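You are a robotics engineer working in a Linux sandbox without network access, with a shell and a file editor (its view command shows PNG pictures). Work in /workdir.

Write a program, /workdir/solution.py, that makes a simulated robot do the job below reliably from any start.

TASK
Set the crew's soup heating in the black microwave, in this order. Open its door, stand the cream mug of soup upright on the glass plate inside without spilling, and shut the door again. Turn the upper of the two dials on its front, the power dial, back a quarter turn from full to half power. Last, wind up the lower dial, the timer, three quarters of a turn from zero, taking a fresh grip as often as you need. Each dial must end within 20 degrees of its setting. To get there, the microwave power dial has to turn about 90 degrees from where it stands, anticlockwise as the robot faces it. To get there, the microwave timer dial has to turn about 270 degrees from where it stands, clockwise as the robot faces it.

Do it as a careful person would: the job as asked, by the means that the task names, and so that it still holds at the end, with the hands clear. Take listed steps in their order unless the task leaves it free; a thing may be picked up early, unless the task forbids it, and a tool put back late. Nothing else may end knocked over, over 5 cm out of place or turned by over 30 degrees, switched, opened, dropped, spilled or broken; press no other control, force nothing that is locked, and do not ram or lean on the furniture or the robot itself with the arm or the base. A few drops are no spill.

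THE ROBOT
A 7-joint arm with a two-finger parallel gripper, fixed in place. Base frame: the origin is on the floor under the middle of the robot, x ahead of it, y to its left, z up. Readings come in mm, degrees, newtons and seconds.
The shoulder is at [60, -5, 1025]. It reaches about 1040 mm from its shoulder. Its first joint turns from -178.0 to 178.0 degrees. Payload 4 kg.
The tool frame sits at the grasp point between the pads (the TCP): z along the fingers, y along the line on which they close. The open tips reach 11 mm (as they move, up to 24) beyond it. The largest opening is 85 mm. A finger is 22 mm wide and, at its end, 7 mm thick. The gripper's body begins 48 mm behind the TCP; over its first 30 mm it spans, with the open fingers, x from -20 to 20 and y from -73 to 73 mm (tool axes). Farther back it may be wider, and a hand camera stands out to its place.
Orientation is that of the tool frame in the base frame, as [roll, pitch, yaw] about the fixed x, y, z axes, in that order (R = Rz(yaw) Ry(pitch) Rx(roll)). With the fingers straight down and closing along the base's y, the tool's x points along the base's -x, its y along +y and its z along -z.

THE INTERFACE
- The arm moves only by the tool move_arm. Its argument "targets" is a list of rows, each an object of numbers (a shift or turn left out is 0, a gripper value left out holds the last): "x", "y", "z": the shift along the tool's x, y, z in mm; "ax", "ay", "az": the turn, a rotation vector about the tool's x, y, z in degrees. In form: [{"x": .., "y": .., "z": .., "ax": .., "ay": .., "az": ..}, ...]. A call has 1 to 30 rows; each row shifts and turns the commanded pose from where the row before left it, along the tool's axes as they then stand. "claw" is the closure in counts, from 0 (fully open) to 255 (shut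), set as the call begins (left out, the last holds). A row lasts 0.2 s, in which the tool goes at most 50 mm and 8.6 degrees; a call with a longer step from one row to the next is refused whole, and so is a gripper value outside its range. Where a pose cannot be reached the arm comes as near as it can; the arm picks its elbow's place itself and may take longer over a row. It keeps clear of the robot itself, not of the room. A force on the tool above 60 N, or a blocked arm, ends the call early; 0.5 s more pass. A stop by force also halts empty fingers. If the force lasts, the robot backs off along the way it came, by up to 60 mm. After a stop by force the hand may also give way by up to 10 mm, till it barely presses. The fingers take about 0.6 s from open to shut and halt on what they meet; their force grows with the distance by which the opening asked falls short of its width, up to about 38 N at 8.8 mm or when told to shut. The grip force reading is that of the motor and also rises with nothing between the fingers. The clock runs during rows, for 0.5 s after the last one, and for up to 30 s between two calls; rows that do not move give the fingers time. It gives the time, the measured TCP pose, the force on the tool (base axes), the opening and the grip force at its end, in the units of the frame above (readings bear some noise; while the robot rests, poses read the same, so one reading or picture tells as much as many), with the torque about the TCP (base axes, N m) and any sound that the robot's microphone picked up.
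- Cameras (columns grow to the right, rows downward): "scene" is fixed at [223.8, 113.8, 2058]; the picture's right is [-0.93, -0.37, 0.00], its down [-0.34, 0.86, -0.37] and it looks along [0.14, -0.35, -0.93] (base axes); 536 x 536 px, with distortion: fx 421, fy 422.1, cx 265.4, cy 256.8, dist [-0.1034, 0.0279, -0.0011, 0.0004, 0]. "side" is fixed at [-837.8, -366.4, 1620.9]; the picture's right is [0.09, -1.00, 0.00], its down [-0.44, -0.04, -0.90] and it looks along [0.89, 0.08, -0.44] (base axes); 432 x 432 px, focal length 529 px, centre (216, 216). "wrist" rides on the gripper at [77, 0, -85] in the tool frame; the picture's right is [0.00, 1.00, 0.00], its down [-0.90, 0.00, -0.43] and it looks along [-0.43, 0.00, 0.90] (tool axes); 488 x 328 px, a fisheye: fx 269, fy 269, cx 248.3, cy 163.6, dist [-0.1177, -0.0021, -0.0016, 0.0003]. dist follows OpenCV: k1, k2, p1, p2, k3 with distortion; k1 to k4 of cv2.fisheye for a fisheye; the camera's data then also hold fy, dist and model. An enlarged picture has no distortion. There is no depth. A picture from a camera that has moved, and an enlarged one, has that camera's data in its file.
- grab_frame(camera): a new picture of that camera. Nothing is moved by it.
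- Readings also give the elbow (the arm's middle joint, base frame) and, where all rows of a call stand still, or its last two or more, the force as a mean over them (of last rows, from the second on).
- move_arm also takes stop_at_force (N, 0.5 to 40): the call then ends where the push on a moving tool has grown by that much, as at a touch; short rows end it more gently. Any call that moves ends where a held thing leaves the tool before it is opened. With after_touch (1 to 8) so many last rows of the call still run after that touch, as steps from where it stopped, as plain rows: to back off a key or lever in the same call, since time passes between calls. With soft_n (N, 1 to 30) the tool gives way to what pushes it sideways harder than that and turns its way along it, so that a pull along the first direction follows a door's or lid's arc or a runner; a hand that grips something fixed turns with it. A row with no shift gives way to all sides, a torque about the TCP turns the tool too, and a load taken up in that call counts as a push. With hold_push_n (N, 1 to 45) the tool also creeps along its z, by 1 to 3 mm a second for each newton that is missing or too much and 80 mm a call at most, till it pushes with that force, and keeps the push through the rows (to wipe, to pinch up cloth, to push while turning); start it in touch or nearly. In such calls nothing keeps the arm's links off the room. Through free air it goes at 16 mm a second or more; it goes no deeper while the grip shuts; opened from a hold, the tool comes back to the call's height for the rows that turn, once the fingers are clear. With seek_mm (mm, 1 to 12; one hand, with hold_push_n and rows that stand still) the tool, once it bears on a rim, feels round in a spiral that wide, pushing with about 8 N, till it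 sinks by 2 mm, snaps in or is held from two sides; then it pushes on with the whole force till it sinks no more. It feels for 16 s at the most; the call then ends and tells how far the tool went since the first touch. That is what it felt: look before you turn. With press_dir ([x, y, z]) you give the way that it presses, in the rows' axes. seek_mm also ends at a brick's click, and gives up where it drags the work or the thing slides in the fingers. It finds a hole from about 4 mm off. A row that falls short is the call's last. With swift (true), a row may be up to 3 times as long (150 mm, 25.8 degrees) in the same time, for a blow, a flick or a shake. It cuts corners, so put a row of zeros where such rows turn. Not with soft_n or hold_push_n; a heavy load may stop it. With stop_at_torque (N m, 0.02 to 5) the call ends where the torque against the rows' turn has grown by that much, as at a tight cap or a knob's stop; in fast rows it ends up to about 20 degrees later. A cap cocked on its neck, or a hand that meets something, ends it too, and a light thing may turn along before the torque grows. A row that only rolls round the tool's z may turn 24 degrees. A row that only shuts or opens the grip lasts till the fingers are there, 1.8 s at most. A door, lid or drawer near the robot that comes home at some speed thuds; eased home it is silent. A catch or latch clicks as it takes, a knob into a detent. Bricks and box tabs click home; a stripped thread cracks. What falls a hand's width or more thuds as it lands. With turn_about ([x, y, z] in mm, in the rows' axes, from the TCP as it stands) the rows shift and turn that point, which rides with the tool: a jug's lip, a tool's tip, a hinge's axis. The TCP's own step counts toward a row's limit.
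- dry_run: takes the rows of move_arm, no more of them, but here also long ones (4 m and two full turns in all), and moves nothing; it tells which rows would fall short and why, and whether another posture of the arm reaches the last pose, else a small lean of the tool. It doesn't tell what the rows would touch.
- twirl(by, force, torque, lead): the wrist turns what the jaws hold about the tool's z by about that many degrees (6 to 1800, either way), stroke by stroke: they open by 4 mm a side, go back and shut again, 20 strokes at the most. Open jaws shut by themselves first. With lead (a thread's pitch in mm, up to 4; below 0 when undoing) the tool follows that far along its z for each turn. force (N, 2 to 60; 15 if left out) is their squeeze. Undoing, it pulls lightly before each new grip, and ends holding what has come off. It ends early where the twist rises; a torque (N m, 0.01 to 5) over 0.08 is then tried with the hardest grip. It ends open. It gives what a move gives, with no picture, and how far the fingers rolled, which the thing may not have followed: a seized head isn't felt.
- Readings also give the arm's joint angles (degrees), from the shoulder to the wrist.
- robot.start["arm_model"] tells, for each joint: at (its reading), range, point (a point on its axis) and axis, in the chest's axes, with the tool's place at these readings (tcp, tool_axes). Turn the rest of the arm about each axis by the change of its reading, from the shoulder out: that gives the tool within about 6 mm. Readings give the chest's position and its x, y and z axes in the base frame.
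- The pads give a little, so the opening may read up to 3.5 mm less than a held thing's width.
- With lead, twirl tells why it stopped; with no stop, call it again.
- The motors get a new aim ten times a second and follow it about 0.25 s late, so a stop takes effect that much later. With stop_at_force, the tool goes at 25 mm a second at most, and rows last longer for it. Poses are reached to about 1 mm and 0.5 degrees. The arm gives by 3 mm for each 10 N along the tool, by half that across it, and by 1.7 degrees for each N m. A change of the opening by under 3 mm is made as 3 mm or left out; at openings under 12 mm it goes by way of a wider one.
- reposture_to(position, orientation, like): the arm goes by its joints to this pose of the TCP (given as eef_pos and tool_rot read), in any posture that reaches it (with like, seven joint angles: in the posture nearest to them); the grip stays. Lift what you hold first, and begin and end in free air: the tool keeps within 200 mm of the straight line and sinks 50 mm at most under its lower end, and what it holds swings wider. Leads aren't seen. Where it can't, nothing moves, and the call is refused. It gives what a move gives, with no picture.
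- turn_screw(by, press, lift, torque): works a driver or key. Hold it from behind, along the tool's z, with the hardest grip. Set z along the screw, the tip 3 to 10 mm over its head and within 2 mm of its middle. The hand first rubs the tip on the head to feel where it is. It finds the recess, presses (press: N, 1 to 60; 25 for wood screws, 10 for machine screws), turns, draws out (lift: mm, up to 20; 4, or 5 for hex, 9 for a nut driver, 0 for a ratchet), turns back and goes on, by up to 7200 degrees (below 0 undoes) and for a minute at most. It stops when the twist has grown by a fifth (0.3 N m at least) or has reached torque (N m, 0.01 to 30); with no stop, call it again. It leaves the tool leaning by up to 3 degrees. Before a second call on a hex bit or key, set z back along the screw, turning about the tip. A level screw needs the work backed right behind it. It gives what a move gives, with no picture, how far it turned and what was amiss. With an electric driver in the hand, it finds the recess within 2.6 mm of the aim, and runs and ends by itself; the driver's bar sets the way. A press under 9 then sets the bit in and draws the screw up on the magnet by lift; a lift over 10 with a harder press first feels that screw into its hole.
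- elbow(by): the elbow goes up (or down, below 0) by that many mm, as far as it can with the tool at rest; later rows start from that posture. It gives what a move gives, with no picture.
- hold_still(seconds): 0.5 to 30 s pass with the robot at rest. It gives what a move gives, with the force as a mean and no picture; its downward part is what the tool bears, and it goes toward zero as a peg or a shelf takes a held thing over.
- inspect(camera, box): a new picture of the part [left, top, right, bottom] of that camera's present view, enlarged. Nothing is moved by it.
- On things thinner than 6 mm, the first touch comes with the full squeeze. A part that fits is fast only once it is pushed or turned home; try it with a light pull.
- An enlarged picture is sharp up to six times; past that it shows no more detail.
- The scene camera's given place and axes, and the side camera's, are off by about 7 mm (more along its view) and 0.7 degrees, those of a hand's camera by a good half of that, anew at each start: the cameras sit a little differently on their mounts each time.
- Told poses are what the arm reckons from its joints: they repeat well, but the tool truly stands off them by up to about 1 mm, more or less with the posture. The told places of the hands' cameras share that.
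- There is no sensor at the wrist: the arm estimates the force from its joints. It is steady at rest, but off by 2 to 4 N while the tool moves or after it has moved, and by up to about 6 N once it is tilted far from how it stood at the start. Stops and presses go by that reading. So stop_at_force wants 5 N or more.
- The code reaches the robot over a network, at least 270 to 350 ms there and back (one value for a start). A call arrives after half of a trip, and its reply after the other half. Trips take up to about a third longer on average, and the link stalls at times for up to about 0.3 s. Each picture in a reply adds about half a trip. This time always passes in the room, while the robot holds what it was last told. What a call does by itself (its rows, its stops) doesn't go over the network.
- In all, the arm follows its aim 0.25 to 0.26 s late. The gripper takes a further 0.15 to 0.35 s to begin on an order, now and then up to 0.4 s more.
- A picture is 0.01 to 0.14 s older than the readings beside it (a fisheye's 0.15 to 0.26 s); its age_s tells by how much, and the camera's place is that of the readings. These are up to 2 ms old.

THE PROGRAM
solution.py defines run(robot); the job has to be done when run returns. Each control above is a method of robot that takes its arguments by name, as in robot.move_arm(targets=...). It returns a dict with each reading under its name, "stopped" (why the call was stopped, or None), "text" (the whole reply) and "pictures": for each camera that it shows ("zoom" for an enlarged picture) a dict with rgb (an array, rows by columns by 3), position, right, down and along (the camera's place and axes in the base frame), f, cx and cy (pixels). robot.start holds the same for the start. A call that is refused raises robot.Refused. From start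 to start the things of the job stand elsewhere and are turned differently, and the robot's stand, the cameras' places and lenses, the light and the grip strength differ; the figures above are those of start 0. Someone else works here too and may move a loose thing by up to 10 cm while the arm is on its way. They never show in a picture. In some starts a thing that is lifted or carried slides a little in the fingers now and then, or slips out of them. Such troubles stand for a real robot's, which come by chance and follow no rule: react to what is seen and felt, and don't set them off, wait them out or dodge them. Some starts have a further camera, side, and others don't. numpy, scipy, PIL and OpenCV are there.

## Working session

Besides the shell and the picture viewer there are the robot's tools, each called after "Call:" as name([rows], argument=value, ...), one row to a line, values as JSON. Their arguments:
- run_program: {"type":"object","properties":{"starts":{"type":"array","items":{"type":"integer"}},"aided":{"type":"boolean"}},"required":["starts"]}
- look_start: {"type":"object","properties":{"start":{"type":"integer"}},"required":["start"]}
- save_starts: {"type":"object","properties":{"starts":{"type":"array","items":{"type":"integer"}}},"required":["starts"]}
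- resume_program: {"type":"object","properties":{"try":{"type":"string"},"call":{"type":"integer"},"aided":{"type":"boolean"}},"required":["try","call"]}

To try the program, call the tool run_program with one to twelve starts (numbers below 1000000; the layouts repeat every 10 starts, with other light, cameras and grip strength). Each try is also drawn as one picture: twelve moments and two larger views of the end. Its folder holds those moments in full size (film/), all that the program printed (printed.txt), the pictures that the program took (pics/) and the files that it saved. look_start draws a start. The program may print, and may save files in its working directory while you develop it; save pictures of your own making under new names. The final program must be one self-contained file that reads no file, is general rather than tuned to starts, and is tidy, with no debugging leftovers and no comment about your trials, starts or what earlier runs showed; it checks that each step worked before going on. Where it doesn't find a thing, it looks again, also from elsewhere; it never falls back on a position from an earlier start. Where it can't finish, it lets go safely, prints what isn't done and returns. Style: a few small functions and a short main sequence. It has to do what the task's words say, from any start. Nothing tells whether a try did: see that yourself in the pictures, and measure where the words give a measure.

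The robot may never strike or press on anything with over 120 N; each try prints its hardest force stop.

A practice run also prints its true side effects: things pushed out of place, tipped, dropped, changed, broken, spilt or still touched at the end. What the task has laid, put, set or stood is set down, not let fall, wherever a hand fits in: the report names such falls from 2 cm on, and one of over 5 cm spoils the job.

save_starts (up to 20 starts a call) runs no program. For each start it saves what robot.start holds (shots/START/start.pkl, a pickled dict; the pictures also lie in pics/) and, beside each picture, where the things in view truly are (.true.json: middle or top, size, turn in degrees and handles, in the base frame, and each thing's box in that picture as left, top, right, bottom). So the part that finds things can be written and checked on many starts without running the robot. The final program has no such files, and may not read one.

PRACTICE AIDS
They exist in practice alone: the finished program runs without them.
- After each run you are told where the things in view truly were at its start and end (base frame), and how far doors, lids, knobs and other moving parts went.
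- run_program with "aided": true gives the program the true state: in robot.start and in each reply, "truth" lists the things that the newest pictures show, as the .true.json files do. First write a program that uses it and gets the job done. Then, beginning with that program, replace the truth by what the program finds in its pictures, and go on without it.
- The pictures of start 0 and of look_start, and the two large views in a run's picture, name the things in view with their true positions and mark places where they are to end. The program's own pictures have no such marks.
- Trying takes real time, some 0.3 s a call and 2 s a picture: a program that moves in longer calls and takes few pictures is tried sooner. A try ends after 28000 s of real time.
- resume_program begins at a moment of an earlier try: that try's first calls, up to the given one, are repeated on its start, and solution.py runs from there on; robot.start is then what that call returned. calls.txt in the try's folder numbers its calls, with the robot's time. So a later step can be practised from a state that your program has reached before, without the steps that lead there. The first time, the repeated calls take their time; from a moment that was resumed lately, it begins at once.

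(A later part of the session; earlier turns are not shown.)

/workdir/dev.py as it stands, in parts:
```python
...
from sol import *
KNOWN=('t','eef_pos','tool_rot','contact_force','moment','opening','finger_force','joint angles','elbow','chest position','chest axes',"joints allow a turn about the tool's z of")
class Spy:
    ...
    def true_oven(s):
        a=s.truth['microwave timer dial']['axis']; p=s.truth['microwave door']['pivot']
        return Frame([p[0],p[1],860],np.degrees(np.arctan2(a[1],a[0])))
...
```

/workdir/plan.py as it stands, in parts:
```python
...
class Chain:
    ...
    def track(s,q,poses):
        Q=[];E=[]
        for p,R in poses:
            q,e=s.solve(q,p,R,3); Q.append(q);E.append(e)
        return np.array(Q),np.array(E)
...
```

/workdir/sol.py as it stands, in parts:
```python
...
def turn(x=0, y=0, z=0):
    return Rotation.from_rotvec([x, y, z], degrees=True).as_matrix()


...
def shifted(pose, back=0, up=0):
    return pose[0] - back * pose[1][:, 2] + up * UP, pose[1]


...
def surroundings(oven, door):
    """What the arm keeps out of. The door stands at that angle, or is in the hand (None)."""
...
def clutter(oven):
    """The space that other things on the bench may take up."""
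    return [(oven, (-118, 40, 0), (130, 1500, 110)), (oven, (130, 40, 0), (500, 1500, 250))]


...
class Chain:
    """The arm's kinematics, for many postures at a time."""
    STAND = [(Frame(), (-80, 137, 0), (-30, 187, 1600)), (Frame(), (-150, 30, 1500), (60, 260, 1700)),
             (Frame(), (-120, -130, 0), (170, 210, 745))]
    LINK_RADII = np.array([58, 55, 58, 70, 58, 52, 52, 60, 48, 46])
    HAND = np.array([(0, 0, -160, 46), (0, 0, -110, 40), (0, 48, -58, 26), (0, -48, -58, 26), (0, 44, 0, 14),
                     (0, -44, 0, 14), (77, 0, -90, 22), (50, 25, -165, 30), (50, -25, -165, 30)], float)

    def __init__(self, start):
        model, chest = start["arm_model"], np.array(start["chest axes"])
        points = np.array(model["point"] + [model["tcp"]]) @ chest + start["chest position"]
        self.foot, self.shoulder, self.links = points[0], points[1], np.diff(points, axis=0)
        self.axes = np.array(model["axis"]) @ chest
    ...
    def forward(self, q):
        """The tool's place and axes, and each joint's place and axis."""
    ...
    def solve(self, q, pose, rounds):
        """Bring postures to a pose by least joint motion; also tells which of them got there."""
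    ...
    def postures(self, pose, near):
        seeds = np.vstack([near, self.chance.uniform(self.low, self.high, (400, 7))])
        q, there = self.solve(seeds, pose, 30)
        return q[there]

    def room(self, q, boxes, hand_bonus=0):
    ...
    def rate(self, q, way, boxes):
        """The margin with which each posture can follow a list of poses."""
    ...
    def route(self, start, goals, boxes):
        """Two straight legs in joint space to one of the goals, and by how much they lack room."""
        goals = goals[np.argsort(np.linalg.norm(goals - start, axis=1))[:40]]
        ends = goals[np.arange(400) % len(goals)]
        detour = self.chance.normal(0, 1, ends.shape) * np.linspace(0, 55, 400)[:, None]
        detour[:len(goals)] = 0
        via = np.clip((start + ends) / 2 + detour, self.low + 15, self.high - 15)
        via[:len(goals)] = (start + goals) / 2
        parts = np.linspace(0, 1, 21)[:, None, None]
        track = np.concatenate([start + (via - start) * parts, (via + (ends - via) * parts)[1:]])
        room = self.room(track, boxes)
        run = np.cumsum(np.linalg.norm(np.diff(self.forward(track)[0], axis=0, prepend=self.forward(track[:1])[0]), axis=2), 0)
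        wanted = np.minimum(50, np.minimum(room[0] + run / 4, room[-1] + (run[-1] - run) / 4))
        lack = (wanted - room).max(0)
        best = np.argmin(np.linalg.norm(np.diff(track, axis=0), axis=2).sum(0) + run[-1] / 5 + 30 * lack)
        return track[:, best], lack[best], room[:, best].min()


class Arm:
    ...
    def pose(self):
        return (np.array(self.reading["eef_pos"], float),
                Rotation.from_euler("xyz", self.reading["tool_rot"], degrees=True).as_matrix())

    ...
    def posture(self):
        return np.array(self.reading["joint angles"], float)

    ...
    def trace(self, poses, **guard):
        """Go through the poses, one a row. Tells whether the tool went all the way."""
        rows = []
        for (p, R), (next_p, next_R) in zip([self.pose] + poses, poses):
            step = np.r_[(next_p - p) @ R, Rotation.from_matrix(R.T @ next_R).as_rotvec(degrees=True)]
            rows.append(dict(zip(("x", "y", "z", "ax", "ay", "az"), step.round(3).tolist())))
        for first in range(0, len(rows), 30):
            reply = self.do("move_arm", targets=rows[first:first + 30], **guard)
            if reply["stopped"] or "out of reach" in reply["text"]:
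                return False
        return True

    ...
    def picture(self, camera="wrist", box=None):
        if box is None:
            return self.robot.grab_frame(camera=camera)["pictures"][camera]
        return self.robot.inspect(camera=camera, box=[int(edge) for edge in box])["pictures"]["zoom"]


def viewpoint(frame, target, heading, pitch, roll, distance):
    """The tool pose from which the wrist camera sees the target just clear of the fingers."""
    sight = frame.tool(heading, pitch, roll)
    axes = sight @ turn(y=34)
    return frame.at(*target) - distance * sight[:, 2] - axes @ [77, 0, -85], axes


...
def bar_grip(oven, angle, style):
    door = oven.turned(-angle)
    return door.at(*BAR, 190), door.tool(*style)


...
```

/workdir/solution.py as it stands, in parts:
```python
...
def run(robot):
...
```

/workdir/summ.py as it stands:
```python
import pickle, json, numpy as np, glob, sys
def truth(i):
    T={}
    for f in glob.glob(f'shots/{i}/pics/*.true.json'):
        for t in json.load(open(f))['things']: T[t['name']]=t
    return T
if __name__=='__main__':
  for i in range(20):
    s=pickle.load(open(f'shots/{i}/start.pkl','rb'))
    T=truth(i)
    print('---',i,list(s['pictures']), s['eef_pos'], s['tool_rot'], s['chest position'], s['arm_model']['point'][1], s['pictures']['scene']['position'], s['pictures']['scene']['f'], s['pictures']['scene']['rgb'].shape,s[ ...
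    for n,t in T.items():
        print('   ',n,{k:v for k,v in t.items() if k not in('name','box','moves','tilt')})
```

Call:
run_program(starts=[0], aided=true)

```text
start 0: the program crashed; ended at 91 s after 39 calls; force stops 0; side effects: none; picture: runs/006_start0/film.png
truly, at the start (base frame, mm): microwave door middle [363.0, -511.0, 1001.0], turned to 0.0 degrees (shut 0.0, open 100.0); crew mug middle [794.0, 20.0, 907.0], turned 37.0 degrees; microwave power dial middle [182.0, -653.0, 1054.0], turned to 180.0 degrees (shut 0.0, open 180.0); microwave timer dial middle [182.0, -653.0, 957.0], turned to 0.0 degrees (shut 0.0, open 300.0); lunch box lid middle [582.0, -270.0, 927.0], turned to -0.0 degrees (shut 0.0, open 105.0); lunch box middle [580.0, -269.0, 881.0], turned 53.0 degrees
truly, at the end (base frame, mm): microwave door middle [344.0, -267.0, 1001.0], turned to 90.3 degrees (shut 0.0, open 100.0); crew mug middle [794.0, 20.0, 907.0], turned 37.0 degrees; microwave power dial middle [182.0, -653.0, 1054.0], turned to 180.0 degrees (shut 0.0, open 180.0); microwave timer dial middle [182.0, -653.0, 957.0], turned to 0.0 degrees (shut 0.0, open 300.0)
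truly, parts that move: microwave door turns from 0 (shut) to 100 (open) degrees: 0 at the start, 0 to 90.3 on the way, 90.3 at the end; microwave power dial turns from 0 (shut) to 180 (open) degrees: 180 at the start, 180 to 180 on the way, 180 at the end; microwave timer dial turns from 0 (shut) to 300 (open) degrees: 0 at the start, 0 to 0 on the way, 0 at the end; lunch box lid turns from 0 (shut) to 105 (open) degrees: -0 at the start, -0 to -0 on the way, -0 at the end; air compressor drain valve turns from 0 (shut) to 80 (open) degrees: 0 at the start, 0 to 0 on the way, 0 at the end; microwave turntable turns from 0 (shut) to 90 (open) degrees: 0 at the start, 0 to 0 on the way, 0 at the end; air clamp air valve turns from 0 (shut) to 50 (open) degrees: -0 at the start, -0 to -0 on the way, -0 at the end; air clamp ram slides from 0 (shut) to 40 (open) mm: -0 at the start, -0 to -0 on the way, -0 at the end
99 -159] F [-0.5 -1.   0.6] M [-0.03, -0.05, 0.06] op 40.5 []
 33 move t77 {'targets': 1, 'claw': 0} [-306.2   53.7  253.4] q [ -84   12  -78   92 -164  -99 -159] F [-0.3 -1.1  0.4] M [-0.04, -0.02, 0.05] op 85.1 ['mean force: [-0.1, -0.96, 0.6]']
  way 0 182 57.0
  route lack 0 room -27 [  25.   50.   59.   60.  128.  -67. -153.]
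 35 repo t82 {} [-96.9   3.7 447.5] q [ -58   12  -59   69 -121  -97 -159] F [1.2 0.3 1.8] M [0.09, 0.15, -0.01] op 85.1 []
 36 repo t85 {} [-86.2 -39.  733.2] q [ -34   14  -45   47  -78  -96 -160] F [1.9 1.5 1.7] M [0.31, -0.03, -0.3] op 85.1 []
 37 repo t88 {} [-289.1  -89.3  927. ] q [ -10   15  -29   25  -35  -96 -160] F [2.2 1.5 1.8] M [0.32, -0.2, 0.02] op 85.1 []
 38 repo t90 {} [-385.  -103.6  950.7] q [  -4   16  -28   17  -18  -96 -160] F [1.2 0.9 1.6] M [0.07, -0.05, 0.22] op 85.1 []
Traceback (most recent call last):
  File "solution.py", line 62, in run
    restage(arm,oven,mug); mug=spy.true_mug(); print('mug',oven.local(mug.origin),wrap(mug.yaw-oven.yaw),spy.truth['crew mug'])
    ~~~~~~~^^^^^^^^^^^^^^
  File "solution.py", line 30, in restage
    k=arm.prepare(ways,surroundings(oven,DOOR_OPEN),surroundings(oven,DOOR_OPEN)+clutter(oven)); way=ways[k]; print(opts[k])
  File "/workdir/sol.py", line 256, in prepare
    self.swing(track, ways[best[1]][0])
    ~~~~~~~~~~^^^^^^^^^^^^^^^^^^^^^^^^^
  File "/workdir/sol.py", line 270, in swing
    self.do("reposture_to", position=places[there].tolist(), like=track[there].tolist(),
    ~~~~~~~^^^^^^^^^^^^^^^^^^^^^^^^^^^^^^^^^^^^^^^^^^^^^^^^^^^^^^^^^^^^^^^^^^^^^^^^^^^^^
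  File "/workdir/sol.py", line 203, in do
    self.reading = getattr(self.robot, control)(**arguments)
                   ~~~~~~~~~~~~~~~~~~~~~~~~~~~~^^^^^^^^^^^^^
  File "/workdir/dev.py", line 16, in f
    r=getattr(s.r,name)(**k); s.note(r); s.log.append((name,k,r))
Refused: it found no way there; nothing moved
```

```bash
cd /workdir; cut -c1-250 runs/006_start0/printed.txt
```

```text
  1 move t1 {'targets': 1, 'claw': 0} [-251.7   64.1  355.6] q [  -4    2   27   74   -1  105 -150] F [-0.2  0.2  0. ] M [-0.03, -0.04, 0.0] op 85.1 ['mean force: [0.02, -0.02, -0.02]']
  way 0 249 85.0
  route lack 0 room -2 [  -2.   19.  115.   89.  -37.   91. -112.]
  2 repo t5 {} [-186.4  -50.6  292. ] q [  -1   12   75   83  -25   96 -129] F [ 0.2 -1.5  0.6] M [0.2, 0.16, 0.01] op 85.1 []
  3 repo t8 {} [-225.4 -227.9  317.8] q [  -2   19  115   89  -37   92 -112] F [-0.1 -1.3  1.7] M [0.25, 0.08, 0.16] op 85.1 []
  margin now [76.] [  -2.    19.1  114.7   89.   -37.1   91.5 -111.5]
  way 0 202 111.0
  route lack -51 room 101 [-88.  38.  36.  58. -52.  94. -83.]
  6 repo t13 {} [-221.7 -334.6  288.2] q [-51  26  78  74 -42 100 -81] F [ 0.8 -0.8  0.4] M [0.19, 0.13, 0.02] op 85.1 []
  7 repo t15 {} [-220.6 -353.7  279.4] q [-58  28  73  72 -43 101 -78] F [ 0.6 -1.8  0.9] M [0.47, 0.16, 0.05] op 85.1 []
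  8 repo t17 {} [-130.1 -441.1  225.6] q [-88  38  36  58 -52  94 -83] F [ 0.  -2.5  0.9] M [0.42, 0.04, 0.1] op 85.1 []
  margin now [70.] [-88.   38.1  35.9  57.6 -52.   93.8 -83.4]
  way 0 248 75.0
  route lack 1 room 40 [  11.   60.   98.  120.  -30.   14. -107.]
 11 repo t22 {} [-174.6 -490.7  227.1] q [ -40   35   82   90  -44   50 -104] F [-0.4 -1.1  0.4] M [0.25, -0.17, -0.12] op 85.1 []
 12 repo t24 {} [-182.5 -482.6  235.8] q [ -32   36   88   95  -43   43 -106] F [0.3 0.2 0.1] M [-0.07, -0.09, -0.02] op 85.1 []
 13 repo t27 {} [-114.4 -280.2  210.3] q [  11   60   99  120  -32   15 -105] F [2.5 1.4 0.6] M [0.03, 0.05, -0.08] op 85.1 []
  margin now [75.] [  10.9   60.3   98.6  119.9  -31.9   14.9 -105.3]
  way 0 236 65.0
  route lack 0 room 30 [-41.  39.  97. 113.  77. -90. -76.]
 16 repo t32 {} [-464.4 -521.8  482.6] q [-19  33 126 128  13 -32 -85] F [3.1 1.7 1.7] M [0.18, -0.1, -0.07] op 85.1 []
 17 repo t34 {} [-557.1 -524.4  495.1] q [-25  27 134 130  25 -44 -81] F [2.4 1.6 1.3] M [0.19, -0.25, 0.18] op 85.1 []
 18 repo t38 {} [ -95.9 -362.9  275.5] q [-41  35  93 113  78 -84 -74] F [ 1.5 -1.5  1.8] M [0.33, 0.26, 0.11] op 85.1 []
  margin now [64.] [-40.8  34.9  92.8 112.8  78.5 -83.9 -73.9]
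 21 move t40 {'targets': 1, 'claw': 135} [ -96.  -363.1  275.9] q [-41  35  93 113  78 -84 -74] F [ 1.6 -1.1  1.9] M [0.31, 0.26, 0.09] op 39.5 ['mean force: [1.51, -1.38, 1.72]']
  way 0 187 32.0
  way 1 209 32.0
  way 2 161 33.0
  way 3 188 4.0
  way 4 207 21.0
  way 5 204 0.0
  route lack 11 room -31 [-103.   57. -106.   60. -103. -107.  -39.]
 22 repo t46 {} [ -45.7 -397.6  544.6] q [ -64   25   49  102   33  -86 -100] F [ 3.3 -0.4  2. ] M [0.28, -0.05, -0.35] op 39.5 []
 23 repo t49 {} [-253.2 -448.1  756.3] q [ -84   17   11   91  -14  -89 -129] F [2.1 0.  2.3] M [-0.07, -0.02, -0.04] op 39.5 []
 24 repo t51 {} [-308.2 -456.6  770. ] q [ -89   16    2   88  -24  -90 -136] F [ 2.6 -0.5  2.5] M [-0.1, -0.33, 0.13] op 39.5 []
 25 repo t54 {} [-169.1 -530.5  502.3] q [-94  33 -44  76 -61 -96 -92] F [1.2 2.  1.3] M [0.04, -0.07, 0.28] op 39.5 []
 26 repo t58 {} [ -58.8 -366.7  258.4] q [-102   52  -92   63  -98 -103  -48] F [-0.4 -0.3  0.5] M [0.03, -0.12, 0.11] op 39.5 []
 27 repo t59 {} [ -52.7 -308.4  252.9] q [-104   56 -104   60 -106 -105  -38] F [ 0.9 -1.4  0. ] M [0.08, 0.19, -0.05] op 39.5 []
  margin now [36.] [-103.8   55.9 -103.6   60.  -105.7 -105.1  -37.8]
 28 move t63 {'targets': 14, 'stop_at_force': 12} [ -37.5 -317.5  188.8] q [-106   59  -98   67 -106  -97  -40] F [ 0.7 -1.3  0.5] M [0.23, 0.09, 0.18] op 39.5 []
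 29 move t64 {'targets': 1, 'claw': 255} [ -36.9 -315.9  189.4] q [-105   59  -97   67 -106  -97  -40] F [ 2.8  0.1 -0.4] M [-0.06, 0.22, 0.4] op 15.2 ['mean force: [1.63, -0.66, 0.04]']
 30 move t71 {'targets': 28} [-315.3   39.5  188.6] q [ -85   14  -77  104 -162  -88 -161] F [-2.4  0.8 -2.1] M [0.32, 0.14, 0.29] op 14.1 []
door at [-315.3   39.5  188.6]
 31 move t73 {'targets': 1, 'claw': 135} [-315.3   40.1  188.7] q [ -85   13  -77  104 -162  -88 -160] F [-1.6 -2.1  0.2] M [0.26, -0.25, -0.05] op 40.5 ['mean force: [-1.75, -1.46, -0.01]']
 32 move t75 {'targets': 3} [-306.1   54.   253.7] q [ -84   12  -78   92 -164  -99 -159] F [-0.5 -1.   0.6] M [-0.03, -0.05, 0.06] op 40.5 []
 33 move t77 {'targets': 1, 'claw': 0} [-306.2   53.7  253.4] q [ -84   12  -78   92 -164  -99 -159] F [-0.3 -1.1  0.4] M [-0.04, -0.02, 0.05] op 85.1 ['mean force: [-0.1, -0.96, 0.6]']
  way 0 182 57.0
  route lack 0 room -27 [  25.   50.   59.   60.  128.  -67. -153.]
 35 repo t82 {} [-96.9   3.7 447.5] q [ -58   12  -59   69 -121  -97 -159] F [1.2 0.3 1.8] M [0.09, 0.15, -0.01] op 85.1 []
 36 repo t85 {} [-86.2 -39.  733.2] q [ -34   14  -45   47  -78  -96 -160] F [1.9 1.5 1.7] M [0.31, -0.03, -0.3] op 85.1 []
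 37 repo t88 {} [-289.1  -89.3  927. ] q [ -10   15  -29   25  -35  -96 -160] F [2.2 1.5 1.8] M [0.32, -0.2, 0.02] op 85.1 []
 38 repo t90 {} [-385.  -103.6  950.7] q [  -4   16  -28   17  -18  -96 -160] F [1.2 0.9 1.6] M [0.07, -0.05, 0.22] op 85.1 []
Traceback (most recent call last):
  File "solution.py", line 62, in run
    restage(arm,oven,mug); mug=spy.true_mug(); print('mug',oven.local(mug.origin),wrap(mug.yaw-oven.yaw),spy.truth['crew mug'])
    ~~~~~~~^^^^^^^^^^^^^^
  File "solution.py", line 30, in restage
    k=arm.prepare(ways,surroundings(oven,DOOR_OPEN),surroundings(oven,DOOR_OPEN)+clutter(oven)); way=ways[k]; print(opts[k])
  File "/workdir/sol.py", line 256, in prepare
    self.swing(track, ways[best[1]][0])
    ~~~~~~~~~~^^^^^^^^^^^^^^^^^^^^^^^^^
  File "/workdir/sol.py", line 270, in swing
    self.do("reposture_to", position=places[there].tolist(), like=track[there].tolist(),
    ~~~~~~~^^^^^^^^^^^^^^^^^^^^^^^^^^^^^^^^^^^^^^^^^^^^^^^^^^^^^^^^^^^^^^^^^^^^^^^^^^^^^
  File "/workdir/sol.py", line 203, in do
    self.reading = getattr(self.robot, control)(**arguments)
                   ~~~~~~~~~~~~~~~~~~~~~~~~~~~~^^^^^^^^^^^^^
  File "/workdir/dev.py", line 16, in f
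    r=getattr(s.r,name)(**k); s.note(r); s.log.append((name,k,r))
Refused: it found no way there; nothing moved
```

```bash
cd /workdir
python3 - <<'E'
import re
s=open('sol.py').read()
s=s.replace('''        seeds = np.vstack([near, self.chance.uniform(self.low, self.high, (400, 7))])
        q, there = self.solve(seeds, pose, 30)
        return q[there]
''','''        """Postures for a pose in which the arm is not wrung."""
        seeds = np.vstack([near, self.chance.uniform(-self.EASY, self.EASY, (300, 7))])
        seeds[:, 3] = 80
        q, there = self.solve(seeds, pose, 25)
        return q[there & (np.abs(q) < self.EASY).all(1)]
''')
s=s.replace('''    LINK_RADII =''','''    EASY = np.array([150, 110, 125, 150, 125, 115, 150])
    LINK_RADII =''')
s=s.replace("+ run[-1] / 5 + 30 * lack)","+ run[-1] / 3 + 30 * np.maximum(lack, 0))")
open('sol.py','w').write(s)
E
cat > fake.py <<'E'
from dev import *
from summ import truth
class Refused(Exception): pass
class Fake:
    Refused=Refused
    def __init__(s,i):
        s.start=pickle.load(open(f'shots/{i}/start.pkl','rb')); s.start['truth']=list(truth(i).values())
        s.K=Chain(s.start); s.q=np.array(s.start['joint angles']); s.op=85; s.t=0; s.track=[s.q]; s.nrep=0
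    def reply(s,extra=''):
        p,R,_,_=s.K.forward(s.q)
        return {'stopped':None,'text':extra or 't: 0','t':s.t,'eef_pos':p,'tool_rot':Rotation.from_matrix(R).as_euler('xyz',degrees=True),'joint angles':s.q,'contact_force':[0,0,0],'moment':0,'opening':s.op,'pictures':{}}
    def move_arm(s,targets,claw=None,**k):
        assert 1<=len(targets)<=30
        if claw is not None: s.op=max(85-claw/3,12)
        p,R,_,_=s.K.forward(s.q)
        for r in targets:
            d=np.array([r.get(a,0) for a in 'xyz']); w=np.array([r.get('a'+a,0) for a in 'xyz']); s.t+=.2
            assert np.linalg.norm(d)<=50 and (np.linalg.norm(w)<=8.6 or (not w[:2].any() and abs(w[2])<=24)),r
            d=R@d
            for j in range(2):
                p=p+d/2; R=R@turn(*w/2); q,ok=s.K.solve(s.q[None],(p,R),8); s.q=q[0]; s.track.append(s.q)
            if not ok[0]: return s.reply('out of reach')
        s.t+=.9
        return s.reply()
    def reposture_to(s,position,orientation,like):
        q,ok=s.K.solve(np.array([like]),(np.array(position),Rotation.from_euler('xyz',orientation,degrees=True).as_matrix()),10)
        s.track+=list(np.linspace(s.q,q[0],10)); s.t+=1.2+np.abs(q[0]-s.q).max()/20; s.q=q[0]; s.nrep+=1; return s.reply()
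    def hold_still(s,**k): return s.reply()
    def grab_frame(s,camera): return {'pictures':{camera:None}}
    def inspect(s,**k): return {'pictures':{'zoom':None}}
E
cat > t10.py <<'E'
from fake import *
for i in (0,2,5,8):
    f=Fake(i); spy=Spy(f); oven=spy.true_oven(); K=f.K; print('start',i)
    B=surroundings(oven,0)+clutter(oven)
    for roll in (0,90,-90):
      for target,h,p,d in [((0,-228,140),0,35,400),((0,-228,140),15,45,400),((0,-380,140),30,25,280),((0,-380,140),0,25,280),((0,-380,140),-30,25,280),((0,-380,140),0,60,280)]:
        v=viewpoint(oven,target,h,p,roll,d); q=K.postures(v,f.q); m=K.rate(q,[v],B) if len(q) else np.array([-1])
        print('%4.0f'%m.max(),end=' ')
      print(roll)
    for pitch in (50,57,65,72):
      for psi in (0,-10,-20,-30):
        out=[]
        for a,b in ((0,90),(90,0)):
          arc=[bar_grip(oven,x,(psi,pitch,0)) for x in np.linspace(a,b,15)]; way=[shifted(arc[0],65)]+arc+[shifted(arc[-1],65)]
          q=K.postures(way[0],f.q); m=K.rate(q,way,surroundings(oven,None)) if len(q) else np.array([-1]); out.append('%3.0f/%2d'%(max(-99,m.max()),(m>20).sum()))
        print(psi,*out,end=' | ')
      print(pitch)
E
python3 t10.py
```

```text
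start 0
   4   90   27   73   -1   74 0
  39   87  109   29   68   62 90
 127   50   -1   90   82   -1 -90
0  10/ 0  -5/ 0 | -10  11/ 0  -5/ 0 | -20  17/ 0  -2/ 0 | -30  20/ 0  19/ 0 | 50
0   8/ 0  -5/ 0 | -10  20/ 1  -5/ 0 | -20  19/ 0  14/ 0 | -30  15/ 0  21/ 1 | 57
0  17/ 0  35/ 1 | -10  27/ 2  -5/ 0 | -20  34/10  -2/ 0 | -30  24/ 3  26/ 1 | 65
0  24/ 2  23/ 1 | -10  24/ 1  36/ 2 | -20  31/ 8  -3/ 0 | -30  40/ 9  21/ 1 | 72
start 2
 139  133   -1  134   87   74 0
  89  159  138  110   82   62 90
  10   -1   -1   -1   99   -1 -90
0  36/22  30/11 | -10  45/30  38/14 | -20  47/17  42/ 3 | -30  59/21  46/ 4 | 50
0  45/35  45/11 | -10  59/38  52/10 | -20  59/37  58/ 9 | -30  59/23  55/12 | 57
0  51/32  49/15 | -10  50/39  50/13 | -20  49/37  49/12 | -30  49/25  49/12 | 65
0  -1/ 0 -99/ 0 | -10   0/ 0   0/ 0 | -20  42/31  42/ 6 | -30  42/29  42/16 | 72
start 5
 112  156   -1  134   60   74 0
  71  146  138  102   71   62 90
  46   -1   -1   -1   99   -1 -90
0  30/16  25/ 8 | -10  38/28  32/12 | -20  41/ 9  41/ 4 | -30  52/23  36/ 2 | 50
0  40/26  41/13 | -10  48/26  47/10 | -20  55/33  51/ 7 | -30  59/19  46/ 9 | 57
0  52/35  52/15 | -10  50/36  50/11 | -20  49/28  49/13 | -30  49/25  49/12 | 65
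0  40/36  40/ 6 | -10  40/31  40/23 | -20  42/29  42/ 4 | -30  42/31  42/10 | 72
start 8
 110  170   -1  134   69   74 0
  77  153  138  110   82   62 90
  54   -1   -1   -1   99   -1 -90
0  37/19  37/ 6 | -10  46/15  46/ 3 | -20  57/13  34/ 2 | -30  69/32  63/ 6 | 50
0  53/22  59/12 | -10  59/19  59/10 | -20  59/31  52/ 5 | -30  59/24  59/ 9 | 57
0  52/32  52/14 | -10  50/31  50/ 9 | -20  49/22  49/12 | -30  49/18  49/ 9 | 65
0  -1/ 0 -99/ 0 | -10  40/32  40/20 | -20  42/31  42/ 6 | -30  42/26  42/13 | 72
```

```bash
cd /workdir && ls && cat sol.py
```

```text
__pycache__
dev.py
fake.py
lib.py
mont.py
mount0.npy
pics
plan.py
pr.sh
runs
shots
sol.py
solution.py
start0
summ.py
t1.py
t10.py
t2.py
t3.py
t4.py
t5.py
t6.py
t7.py
t8.py
t9.py
v
"""Set a mug of soup heating in the microwave.

Lengths are in mm and angles in degrees. Most places are given in the oven's frame: its origin is on
the bench under the door's hinge, x points into the oven, y to the left and z up.
"""
import cv2
import numpy as np
from scipy.optimize import least_squares
from scipy.spatial.transform import Rotation

WIDTH, DEPTH, FOOT, TOP = 455, 360, 13, 270
BAR = (-38, -317)
POWER, TIMER = (-401, 194), (-401, 97)
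DIAL_FACE, RIDGE_FACE, DIAL_RADIUS = -19, -32, 19.5
PLATE = (180, -180, 52)
MUG_RADIUS, MUG_HEIGHT = 39, 95
APRON = (-55, -230)
DOOR_OPEN = 90
TOP_GRIP, SIDE_GRIP, SIDE_PITCH = 71, 55, 10
UP = np.array([0.0, 0.0, 1.0])


class Trouble(Exception):
    """A step did not work."""


# ---------------------------------------------------------------- geometry

def turn(x=0, y=0, z=0):
    return Rotation.from_rotvec([x, y, z], degrees=True).as_matrix()


def wrap(angle):
    return (angle + 180) % 360 - 180


class Frame:
    """An upright frame, given by its origin and heading."""

    def __init__(self, origin=(0, 0, 0), yaw=0):
        self.origin, self.yaw, self.axes = np.array(origin, float), yaw, turn(z=yaw)

    def at(self, *point):
        return self.place(np.array(point, float))

    def place(self, points):
        return self.origin + points @ self.axes.T

    def local(self, points):
        return (points - self.origin) @ self.axes

    def turned(self, angle):
        return Frame(self.origin, self.yaw + angle)

    def tool(self, heading, pitch, roll=0):
        """Tool axes: fingers along the heading and pitched down; with no roll the camera is on top."""
        return turn(z=self.yaw + heading) @ turn(y=pitch) @ [[0, 0, 1], [0, -1, 0], [1, 0, 0]] @ turn(z=roll)


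def shifted(pose, back=0, up=0):
    return pose[0] - back * pose[1][:, 2] + up * UP, pose[1]


def between(start, end, mm, degrees, ease=False):
    """Poses on the straight way from start to end, in steps of at most that size."""
    shift, spin = end[0] - start[0], Rotation.from_matrix(start[1].T @ end[1]).as_rotvec(degrees=True)
    count = max(np.linalg.norm(shift) / mm, np.linalg.norm(spin) / degrees) * (1.5 if ease else 1)
    parts = np.linspace(0, 1, int(count) + 2)[1:]
    if ease:
        parts = parts ** 2 * (3 - 2 * parts)
    return [(start[0] + shift * t, start[1] @ turn(*spin * t)) for t in parts]


def gap(boxes, centres, radii):
    """Least distance between some balls and boxes, each box as (frame, low corner, high corner)."""
    least = np.inf
    for frame, low, high in boxes:
        out = np.abs(frame.local(centres) - np.add(low, high) / 2) - np.subtract(high, low) / 2
        distance = np.linalg.norm(np.maximum(out, 0), axis=-1) + np.minimum(out.max(-1), 0)
        least = np.minimum(least, (distance - radii).min(-1))
    return least


def surroundings(oven, door):
    """What the arm keeps out of. The door stands at that angle, or is in the hand (None)."""
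    boxes = [(oven, (-118, -500, -900), (500, 1500, 0)),
             (oven, (0, -WIDTH, 0), (DEPTH, -335, TOP)),
             (oven, (30, -335, 0), (DEPTH, 0, 50)),
             (oven, (30, -335, 242), (DEPTH, 0, TOP + 15)),
             (oven, (30, -28, 0), (DEPTH, 0, TOP)),
             (oven, (330, -2000, 0), (900, 2000, 1500)),
             (oven, (-2000, -1500, -900), (500, -570, 60)),
             (oven, (-2000, -1500, 0), (500, -720, 500))]
    if door is not None:
        boxes.append((oven.turned(-door), (-45, -345, 0), (30, 0, TOP)))
    return boxes


def clutter(oven):
    """The space that other things on the bench may take up."""
    return [(oven, (-118, 40, 0), (130, 1500, 110)), (oven, (130, 40, 0), (500, 1500, 250))]


# ---------------------------------------------------------------- the arm

class Chain:
    """The arm's kinematics, for many postures at a time."""
    STAND = [(Frame(), (-80, 137, 0), (-30, 187, 1600)), (Frame(), (-150, 30, 1500), (60, 260, 1700)),
             (Frame(), (-120, -130, 0), (170, 210, 745))]
    EASY = np.array([150, 110, 125, 150, 125, 115, 150])
    LINK_RADII = np.array([58, 55, 58, 70, 58, 52, 52, 60, 48, 46])
    HAND = np.array([(0, 0, -160, 46), (0, 0, -110, 40), (0, 48, -58, 26), (0, -48, -58, 26), (0, 44, 0, 14),
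                     (0, -44, 0, 14), (77, 0, -90, 22), (50, 25, -165, 30), (50, -25, -165, 30)], float)

    def __init__(self, start):
        model, chest = start["arm_model"], np.array(start["chest axes"])
        points = np.array(model["point"] + [model["tcp"]]) @ chest + start["chest position"]
        self.foot, self.shoulder, self.links = points[0], points[1], np.diff(points, axis=0)
        self.axes = np.array(model["axis"]) @ chest
        self.axes /= np.linalg.norm(self.axes, axis=1, keepdims=True)
        self.cross = np.cross(np.eye(3), self.axes[:, None])
        self.tool = (np.array(model["tool_axes"]) @ chest).T
        self.zero, (self.low, self.high) = np.array(model["at"]), np.array(model["range"]).T
        self.chance = np.random.default_rng(0)

    def forward(self, q):
        """The tool's place and axes, and each joint's place and axis."""
        angle = np.radians(q - self.zero)[..., None, None]
        spins = np.eye(3) + np.sin(angle) * self.cross + (1 - np.cos(angle)) * (self.cross @ self.cross)
        p, R = np.broadcast_to(self.foot, q.shape[:-1] + (3,)), np.broadcast_to(np.eye(3), q.shape[:-1] + (3, 3))
        joints, axes = [], []
        for i in range(7):
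            joints.append(p)
            axes.append(R @ self.axes[i])
            R = R @ spins[..., i, :, :]
            p = p + R @ self.links[i]
        return p, R @ self.tool, np.stack(joints, -2), np.stack(axes, -2)

    def solve(self, q, pose, rounds):
        """Bring postures to a pose by least joint motion; also tells which of them got there."""
        for _ in range(rounds):
            p, R, joints, axes = self.forward(q)
            miss = np.hstack([(pose[0] - p) / 300, Rotation.from_matrix(pose[1] @ R.swapaxes(1, 2)).as_rotvec()])
            J = np.concatenate([np.cross(axes, p[:, None] - joints) / 300, axes], 2)
            step = np.degrees(J @ np.linalg.solve(J.swapaxes(1, 2) @ J + 1e-4 * np.eye(6), miss[..., None]))[..., 0]
            q = np.clip(q + step / np.maximum(1, np.abs(step).max(1, keepdims=True) / 25), self.low, self.high)
        return q, np.abs(miss).max(1) < 3e-3

    def postures(self, pose, near):
        """Postures for a pose in which the arm is not wrung."""
        seeds = np.vstack([near, self.chance.uniform(-self.EASY, self.EASY, (300, 7))])
        seeds[:, 3] = 80
        q, there = self.solve(seeds, pose, 25)
        return q[there & (np.abs(q) < self.EASY).all(1)]

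    def room(self, q, boxes, hand_bonus=0):
        """How far these postures stay from the boxes, the robot's stand and the robot itself."""
        p, R, joints, _ = self.forward(q)
        shoulder, elbow, wrist = joints[..., 1:2, :], joints[..., 3:4, :], joints[..., 5:6, :]
        parts = np.array([[0.25], [0.5], [0.75], [1]])
        upper = shoulder + (elbow - shoulder) * parts
        links = np.concatenate([upper, elbow + (wrist - elbow) * parts, wrist + (p[..., None, :] - wrist) * parts[:2] * 0.7], -2)
        hand = p[..., None, :] + self.HAND[:, :3] @ R.swapaxes(-1, -2)
        column = np.concatenate([upper[..., :3, :], shoulder - parts * UP * 330 + UP * 80], -2)
        own = np.linalg.norm(hand[..., None, :] - column[..., None, :, :], axis=-1).min(-1) - self.HAND[:, 3] - 55
        return np.minimum.reduce([gap(boxes + self.STAND, links, self.LINK_RADII), own.min(-1),
                                  gap(boxes + self.STAND, hand, self.HAND[:, 3]) + hand_bonus])

    def rate(self, q, way, boxes):
        """The margin with which each posture can follow a list of poses."""
        track, margin = [q], np.full(len(q), np.inf)
        for start, end in zip(way, way[1:]):
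            for pose in between(start, end, 30, 6):
                q, there = self.solve(q, pose, 3)
                margin = np.minimum(np.where(there, margin, -1000), 3 * (30 - np.abs(q - track[-1]).max(1)))
                track.append(q)
        track = np.array(track)
        play = np.minimum(track - self.low, self.high - track).min((0, 2))
        return np.minimum.reduce([margin, 3 * play, self.room(track, boxes, 35).min(0)])

    def route(self, start, goals, boxes):
        """Two straight legs in joint space to one of the goals, and by how much they lack room."""
        goals = goals[np.argsort(np.linalg.norm(goals - start, axis=1))[:40]]
        ends = goals[np.arange(400) % len(goals)]
        detour = self.chance.normal(0, 1, ends.shape) * np.linspace(0, 55, 400)[:, None]
        detour[:len(goals)] = 0
        via = np.clip((start + ends) / 2 + detour, self.low + 15, self.high - 15)
        via[:len(goals)] = (start + goals) / 2
        parts = np.linspace(0, 1, 21)[:, None, None]
        track = np.concatenate([start + (via - start) * parts, (via + (ends - via) * parts)[1:]])
        room = self.room(track, boxes)
        run = np.cumsum(np.linalg.norm(np.diff(self.forward(track)[0], axis=0, prepend=self.forward(track[:1])[0]), axis=2), 0)
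        wanted = np.minimum(50, np.minimum(room[0] + run / 4, room[-1] + (run[-1] - run) / 4))
        lack = (wanted - room).max(0)
        best = np.argmin(np.linalg.norm(np.diff(track, axis=0), axis=2).sum(0) + run[-1] / 3 + 30 * np.maximum(lack, 0))
        return track[:, best], lack[best], room[:, best].min()


class Arm:
    """The robot, moved by absolute poses (place, axes)."""

    def __init__(self, robot):
        self.robot, self.reading, self.chain = robot, robot.start, Chain(robot.start)

    def do(self, control, **arguments):
        self.reading = getattr(self.robot, control)(**arguments)
        if "passed its limit" in (self.reading["stopped"] or ""):
            raise Trouble("the hand ran into something")
        return self.reading

    @property
    def pose(self):
        return (np.array(self.reading["eef_pos"], float),
                Rotation.from_euler("xyz", self.reading["tool_rot"], degrees=True).as_matrix())

    @property
    def posture(self):
        return np.array(self.reading["joint angles"], float)

    def grip(self, opening):
        claw = int(np.clip(round((85 - opening) * 3), 0, 255))
        return self.do("move_arm", targets=[{}], claw=claw)["opening"]

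    def trace(self, poses, **guard):
        """Go through the poses, one a row. Tells whether the tool went all the way."""
        rows = []
        for (p, R), (next_p, next_R) in zip([self.pose] + poses, poses):
            step = np.r_[(next_p - p) @ R, Rotation.from_matrix(R.T @ next_R).as_rotvec(degrees=True)]
            rows.append(dict(zip(("x", "y", "z", "ax", "ay", "az"), step.round(3).tolist())))
        for first in range(0, len(rows), 30):
            reply = self.do("move_arm", targets=rows[first:first + 30], **guard)
            if reply["stopped"] or "out of reach" in reply["text"]:
                return False
        return True

    def move(self, pose, mm=45, degrees=8):
        if not self.trace(between(self.pose, pose, mm, degrees, ease=True)):
            raise Trouble("the arm stopped on its way")

    def feel(self, pose, force=8, mm=5):
        """Creep toward a pose; tells whether something was met on the way."""
        return not self.trace(between(self.pose, pose, mm, 3), stop_at_force=force)

    def prepare(self, ways, boxes, transit_boxes):
        """Go to the beginning of one of the ways, in a posture that can follow it. Returns its number."""
        best = (0, None, None)
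        for number, way in enumerate(ways):
            q = self.chain.postures(way[0], self.posture)
            margin = self.chain.rate(q, way, boxes) if len(q) else np.array([-1])
            print('  way', number, len(q), margin.max().round())
            if margin.max() > best[0]:
                best = (margin.max(), number, q[margin >= min(50, 0.8 * margin.max())])
            if best[0] >= 35:
                break
        if best[1] is None:
            raise Trouble("the arm has no way to reach the place")
        track, lack, room = self.chain.route(self.posture, best[2], transit_boxes)
        print('  route lack %.0f room %.0f' % (lack, room), track[-1].round())
        self.swing(track, ways[best[1]][0])
        print('  margin now', self.chain.rate(self.posture[None], ways[best[1]], boxes).round(), self.posture)
        return best[1]

    def swing(self, track, end):
        """Follow a joint-space route in stretches short enough to be nearly straight."""
        places, axes, _, _ = self.chain.forward(track)
        places[-1], axes[-1] = end
        here = 0
        while here < len(track) - 1:
            there = len(track) - 1
            while there > here + 1 and (np.abs(track[there] - track[here])[:6].max() > 50 or np.abs(
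                    np.linspace(track[here], track[there], there - here + 1) - track[here:there + 1]).max() > 2):
                there -= 1
            self.do("reposture_to", position=places[there].tolist(), like=track[there].tolist(),
                    orientation=Rotation.from_matrix(axes[there]).as_euler("xyz", degrees=True).tolist())
            here = there

    def picture(self, camera="wrist", box=None):
        if box is None:
            return self.robot.grab_frame(camera=camera)["pictures"][camera]
        return self.robot.inspect(camera=camera, box=[int(edge) for edge in box])["pictures"]["zoom"]


def viewpoint(frame, target, heading, pitch, roll, distance):
    """The tool pose from which the wrist camera sees the target just clear of the fingers."""
    sight = frame.tool(heading, pitch, roll)
    axes = sight @ turn(y=34)
    return frame.at(*target) - distance * sight[:, 2] - axes @ [77, 0, -85], axes


# ---------------------------------------------------------------- the door

def bar_grip(oven, angle, style):
    door = oven.turned(-angle)
    return door.at(*BAR, 190), door.tool(*style)


def swing_door(arm, oven, start, end):
    """Take the door's bar from above, move the door between these angles and let go."""
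    styles = [(-20, 65, 180), (-20, 65, 0), (-30, 75, 180), (-30, 55, 180), (-30, 55, 0), (-30, 45, 180)]
    parts = np.linspace(0, 1, 29)
    angles = start + (end - start) * parts ** 2 * (3 - 2 * parts)
    arcs = [[bar_grip(oven, angle, style) for angle in angles] for style in styles]
    arm.grip(40)
    arc = arcs[arm.prepare([[shifted(arc[0], 65)] + arc[::2] + [shifted(arc[-1], 65)] for arc in arcs],
                           surroundings(oven, None), surroundings(oven, start) + clutter(oven))]
    if arm.feel(arc[0], 12):
        raise Trouble("the hand met something beside the door's bar")
    if not 8 < arm.grip(0) < 17:
        raise Trouble("the door's bar is not in the fingers")
    slack = arm.pose[0] - arc[0][0]
    arm.trace([(p + slack, R) for p, R in arc[1:]])
    print('door at', oven.local(arm.pose[0]))
    arm.grip(40)
    arm.move(shifted(arm.pose, 65))
```

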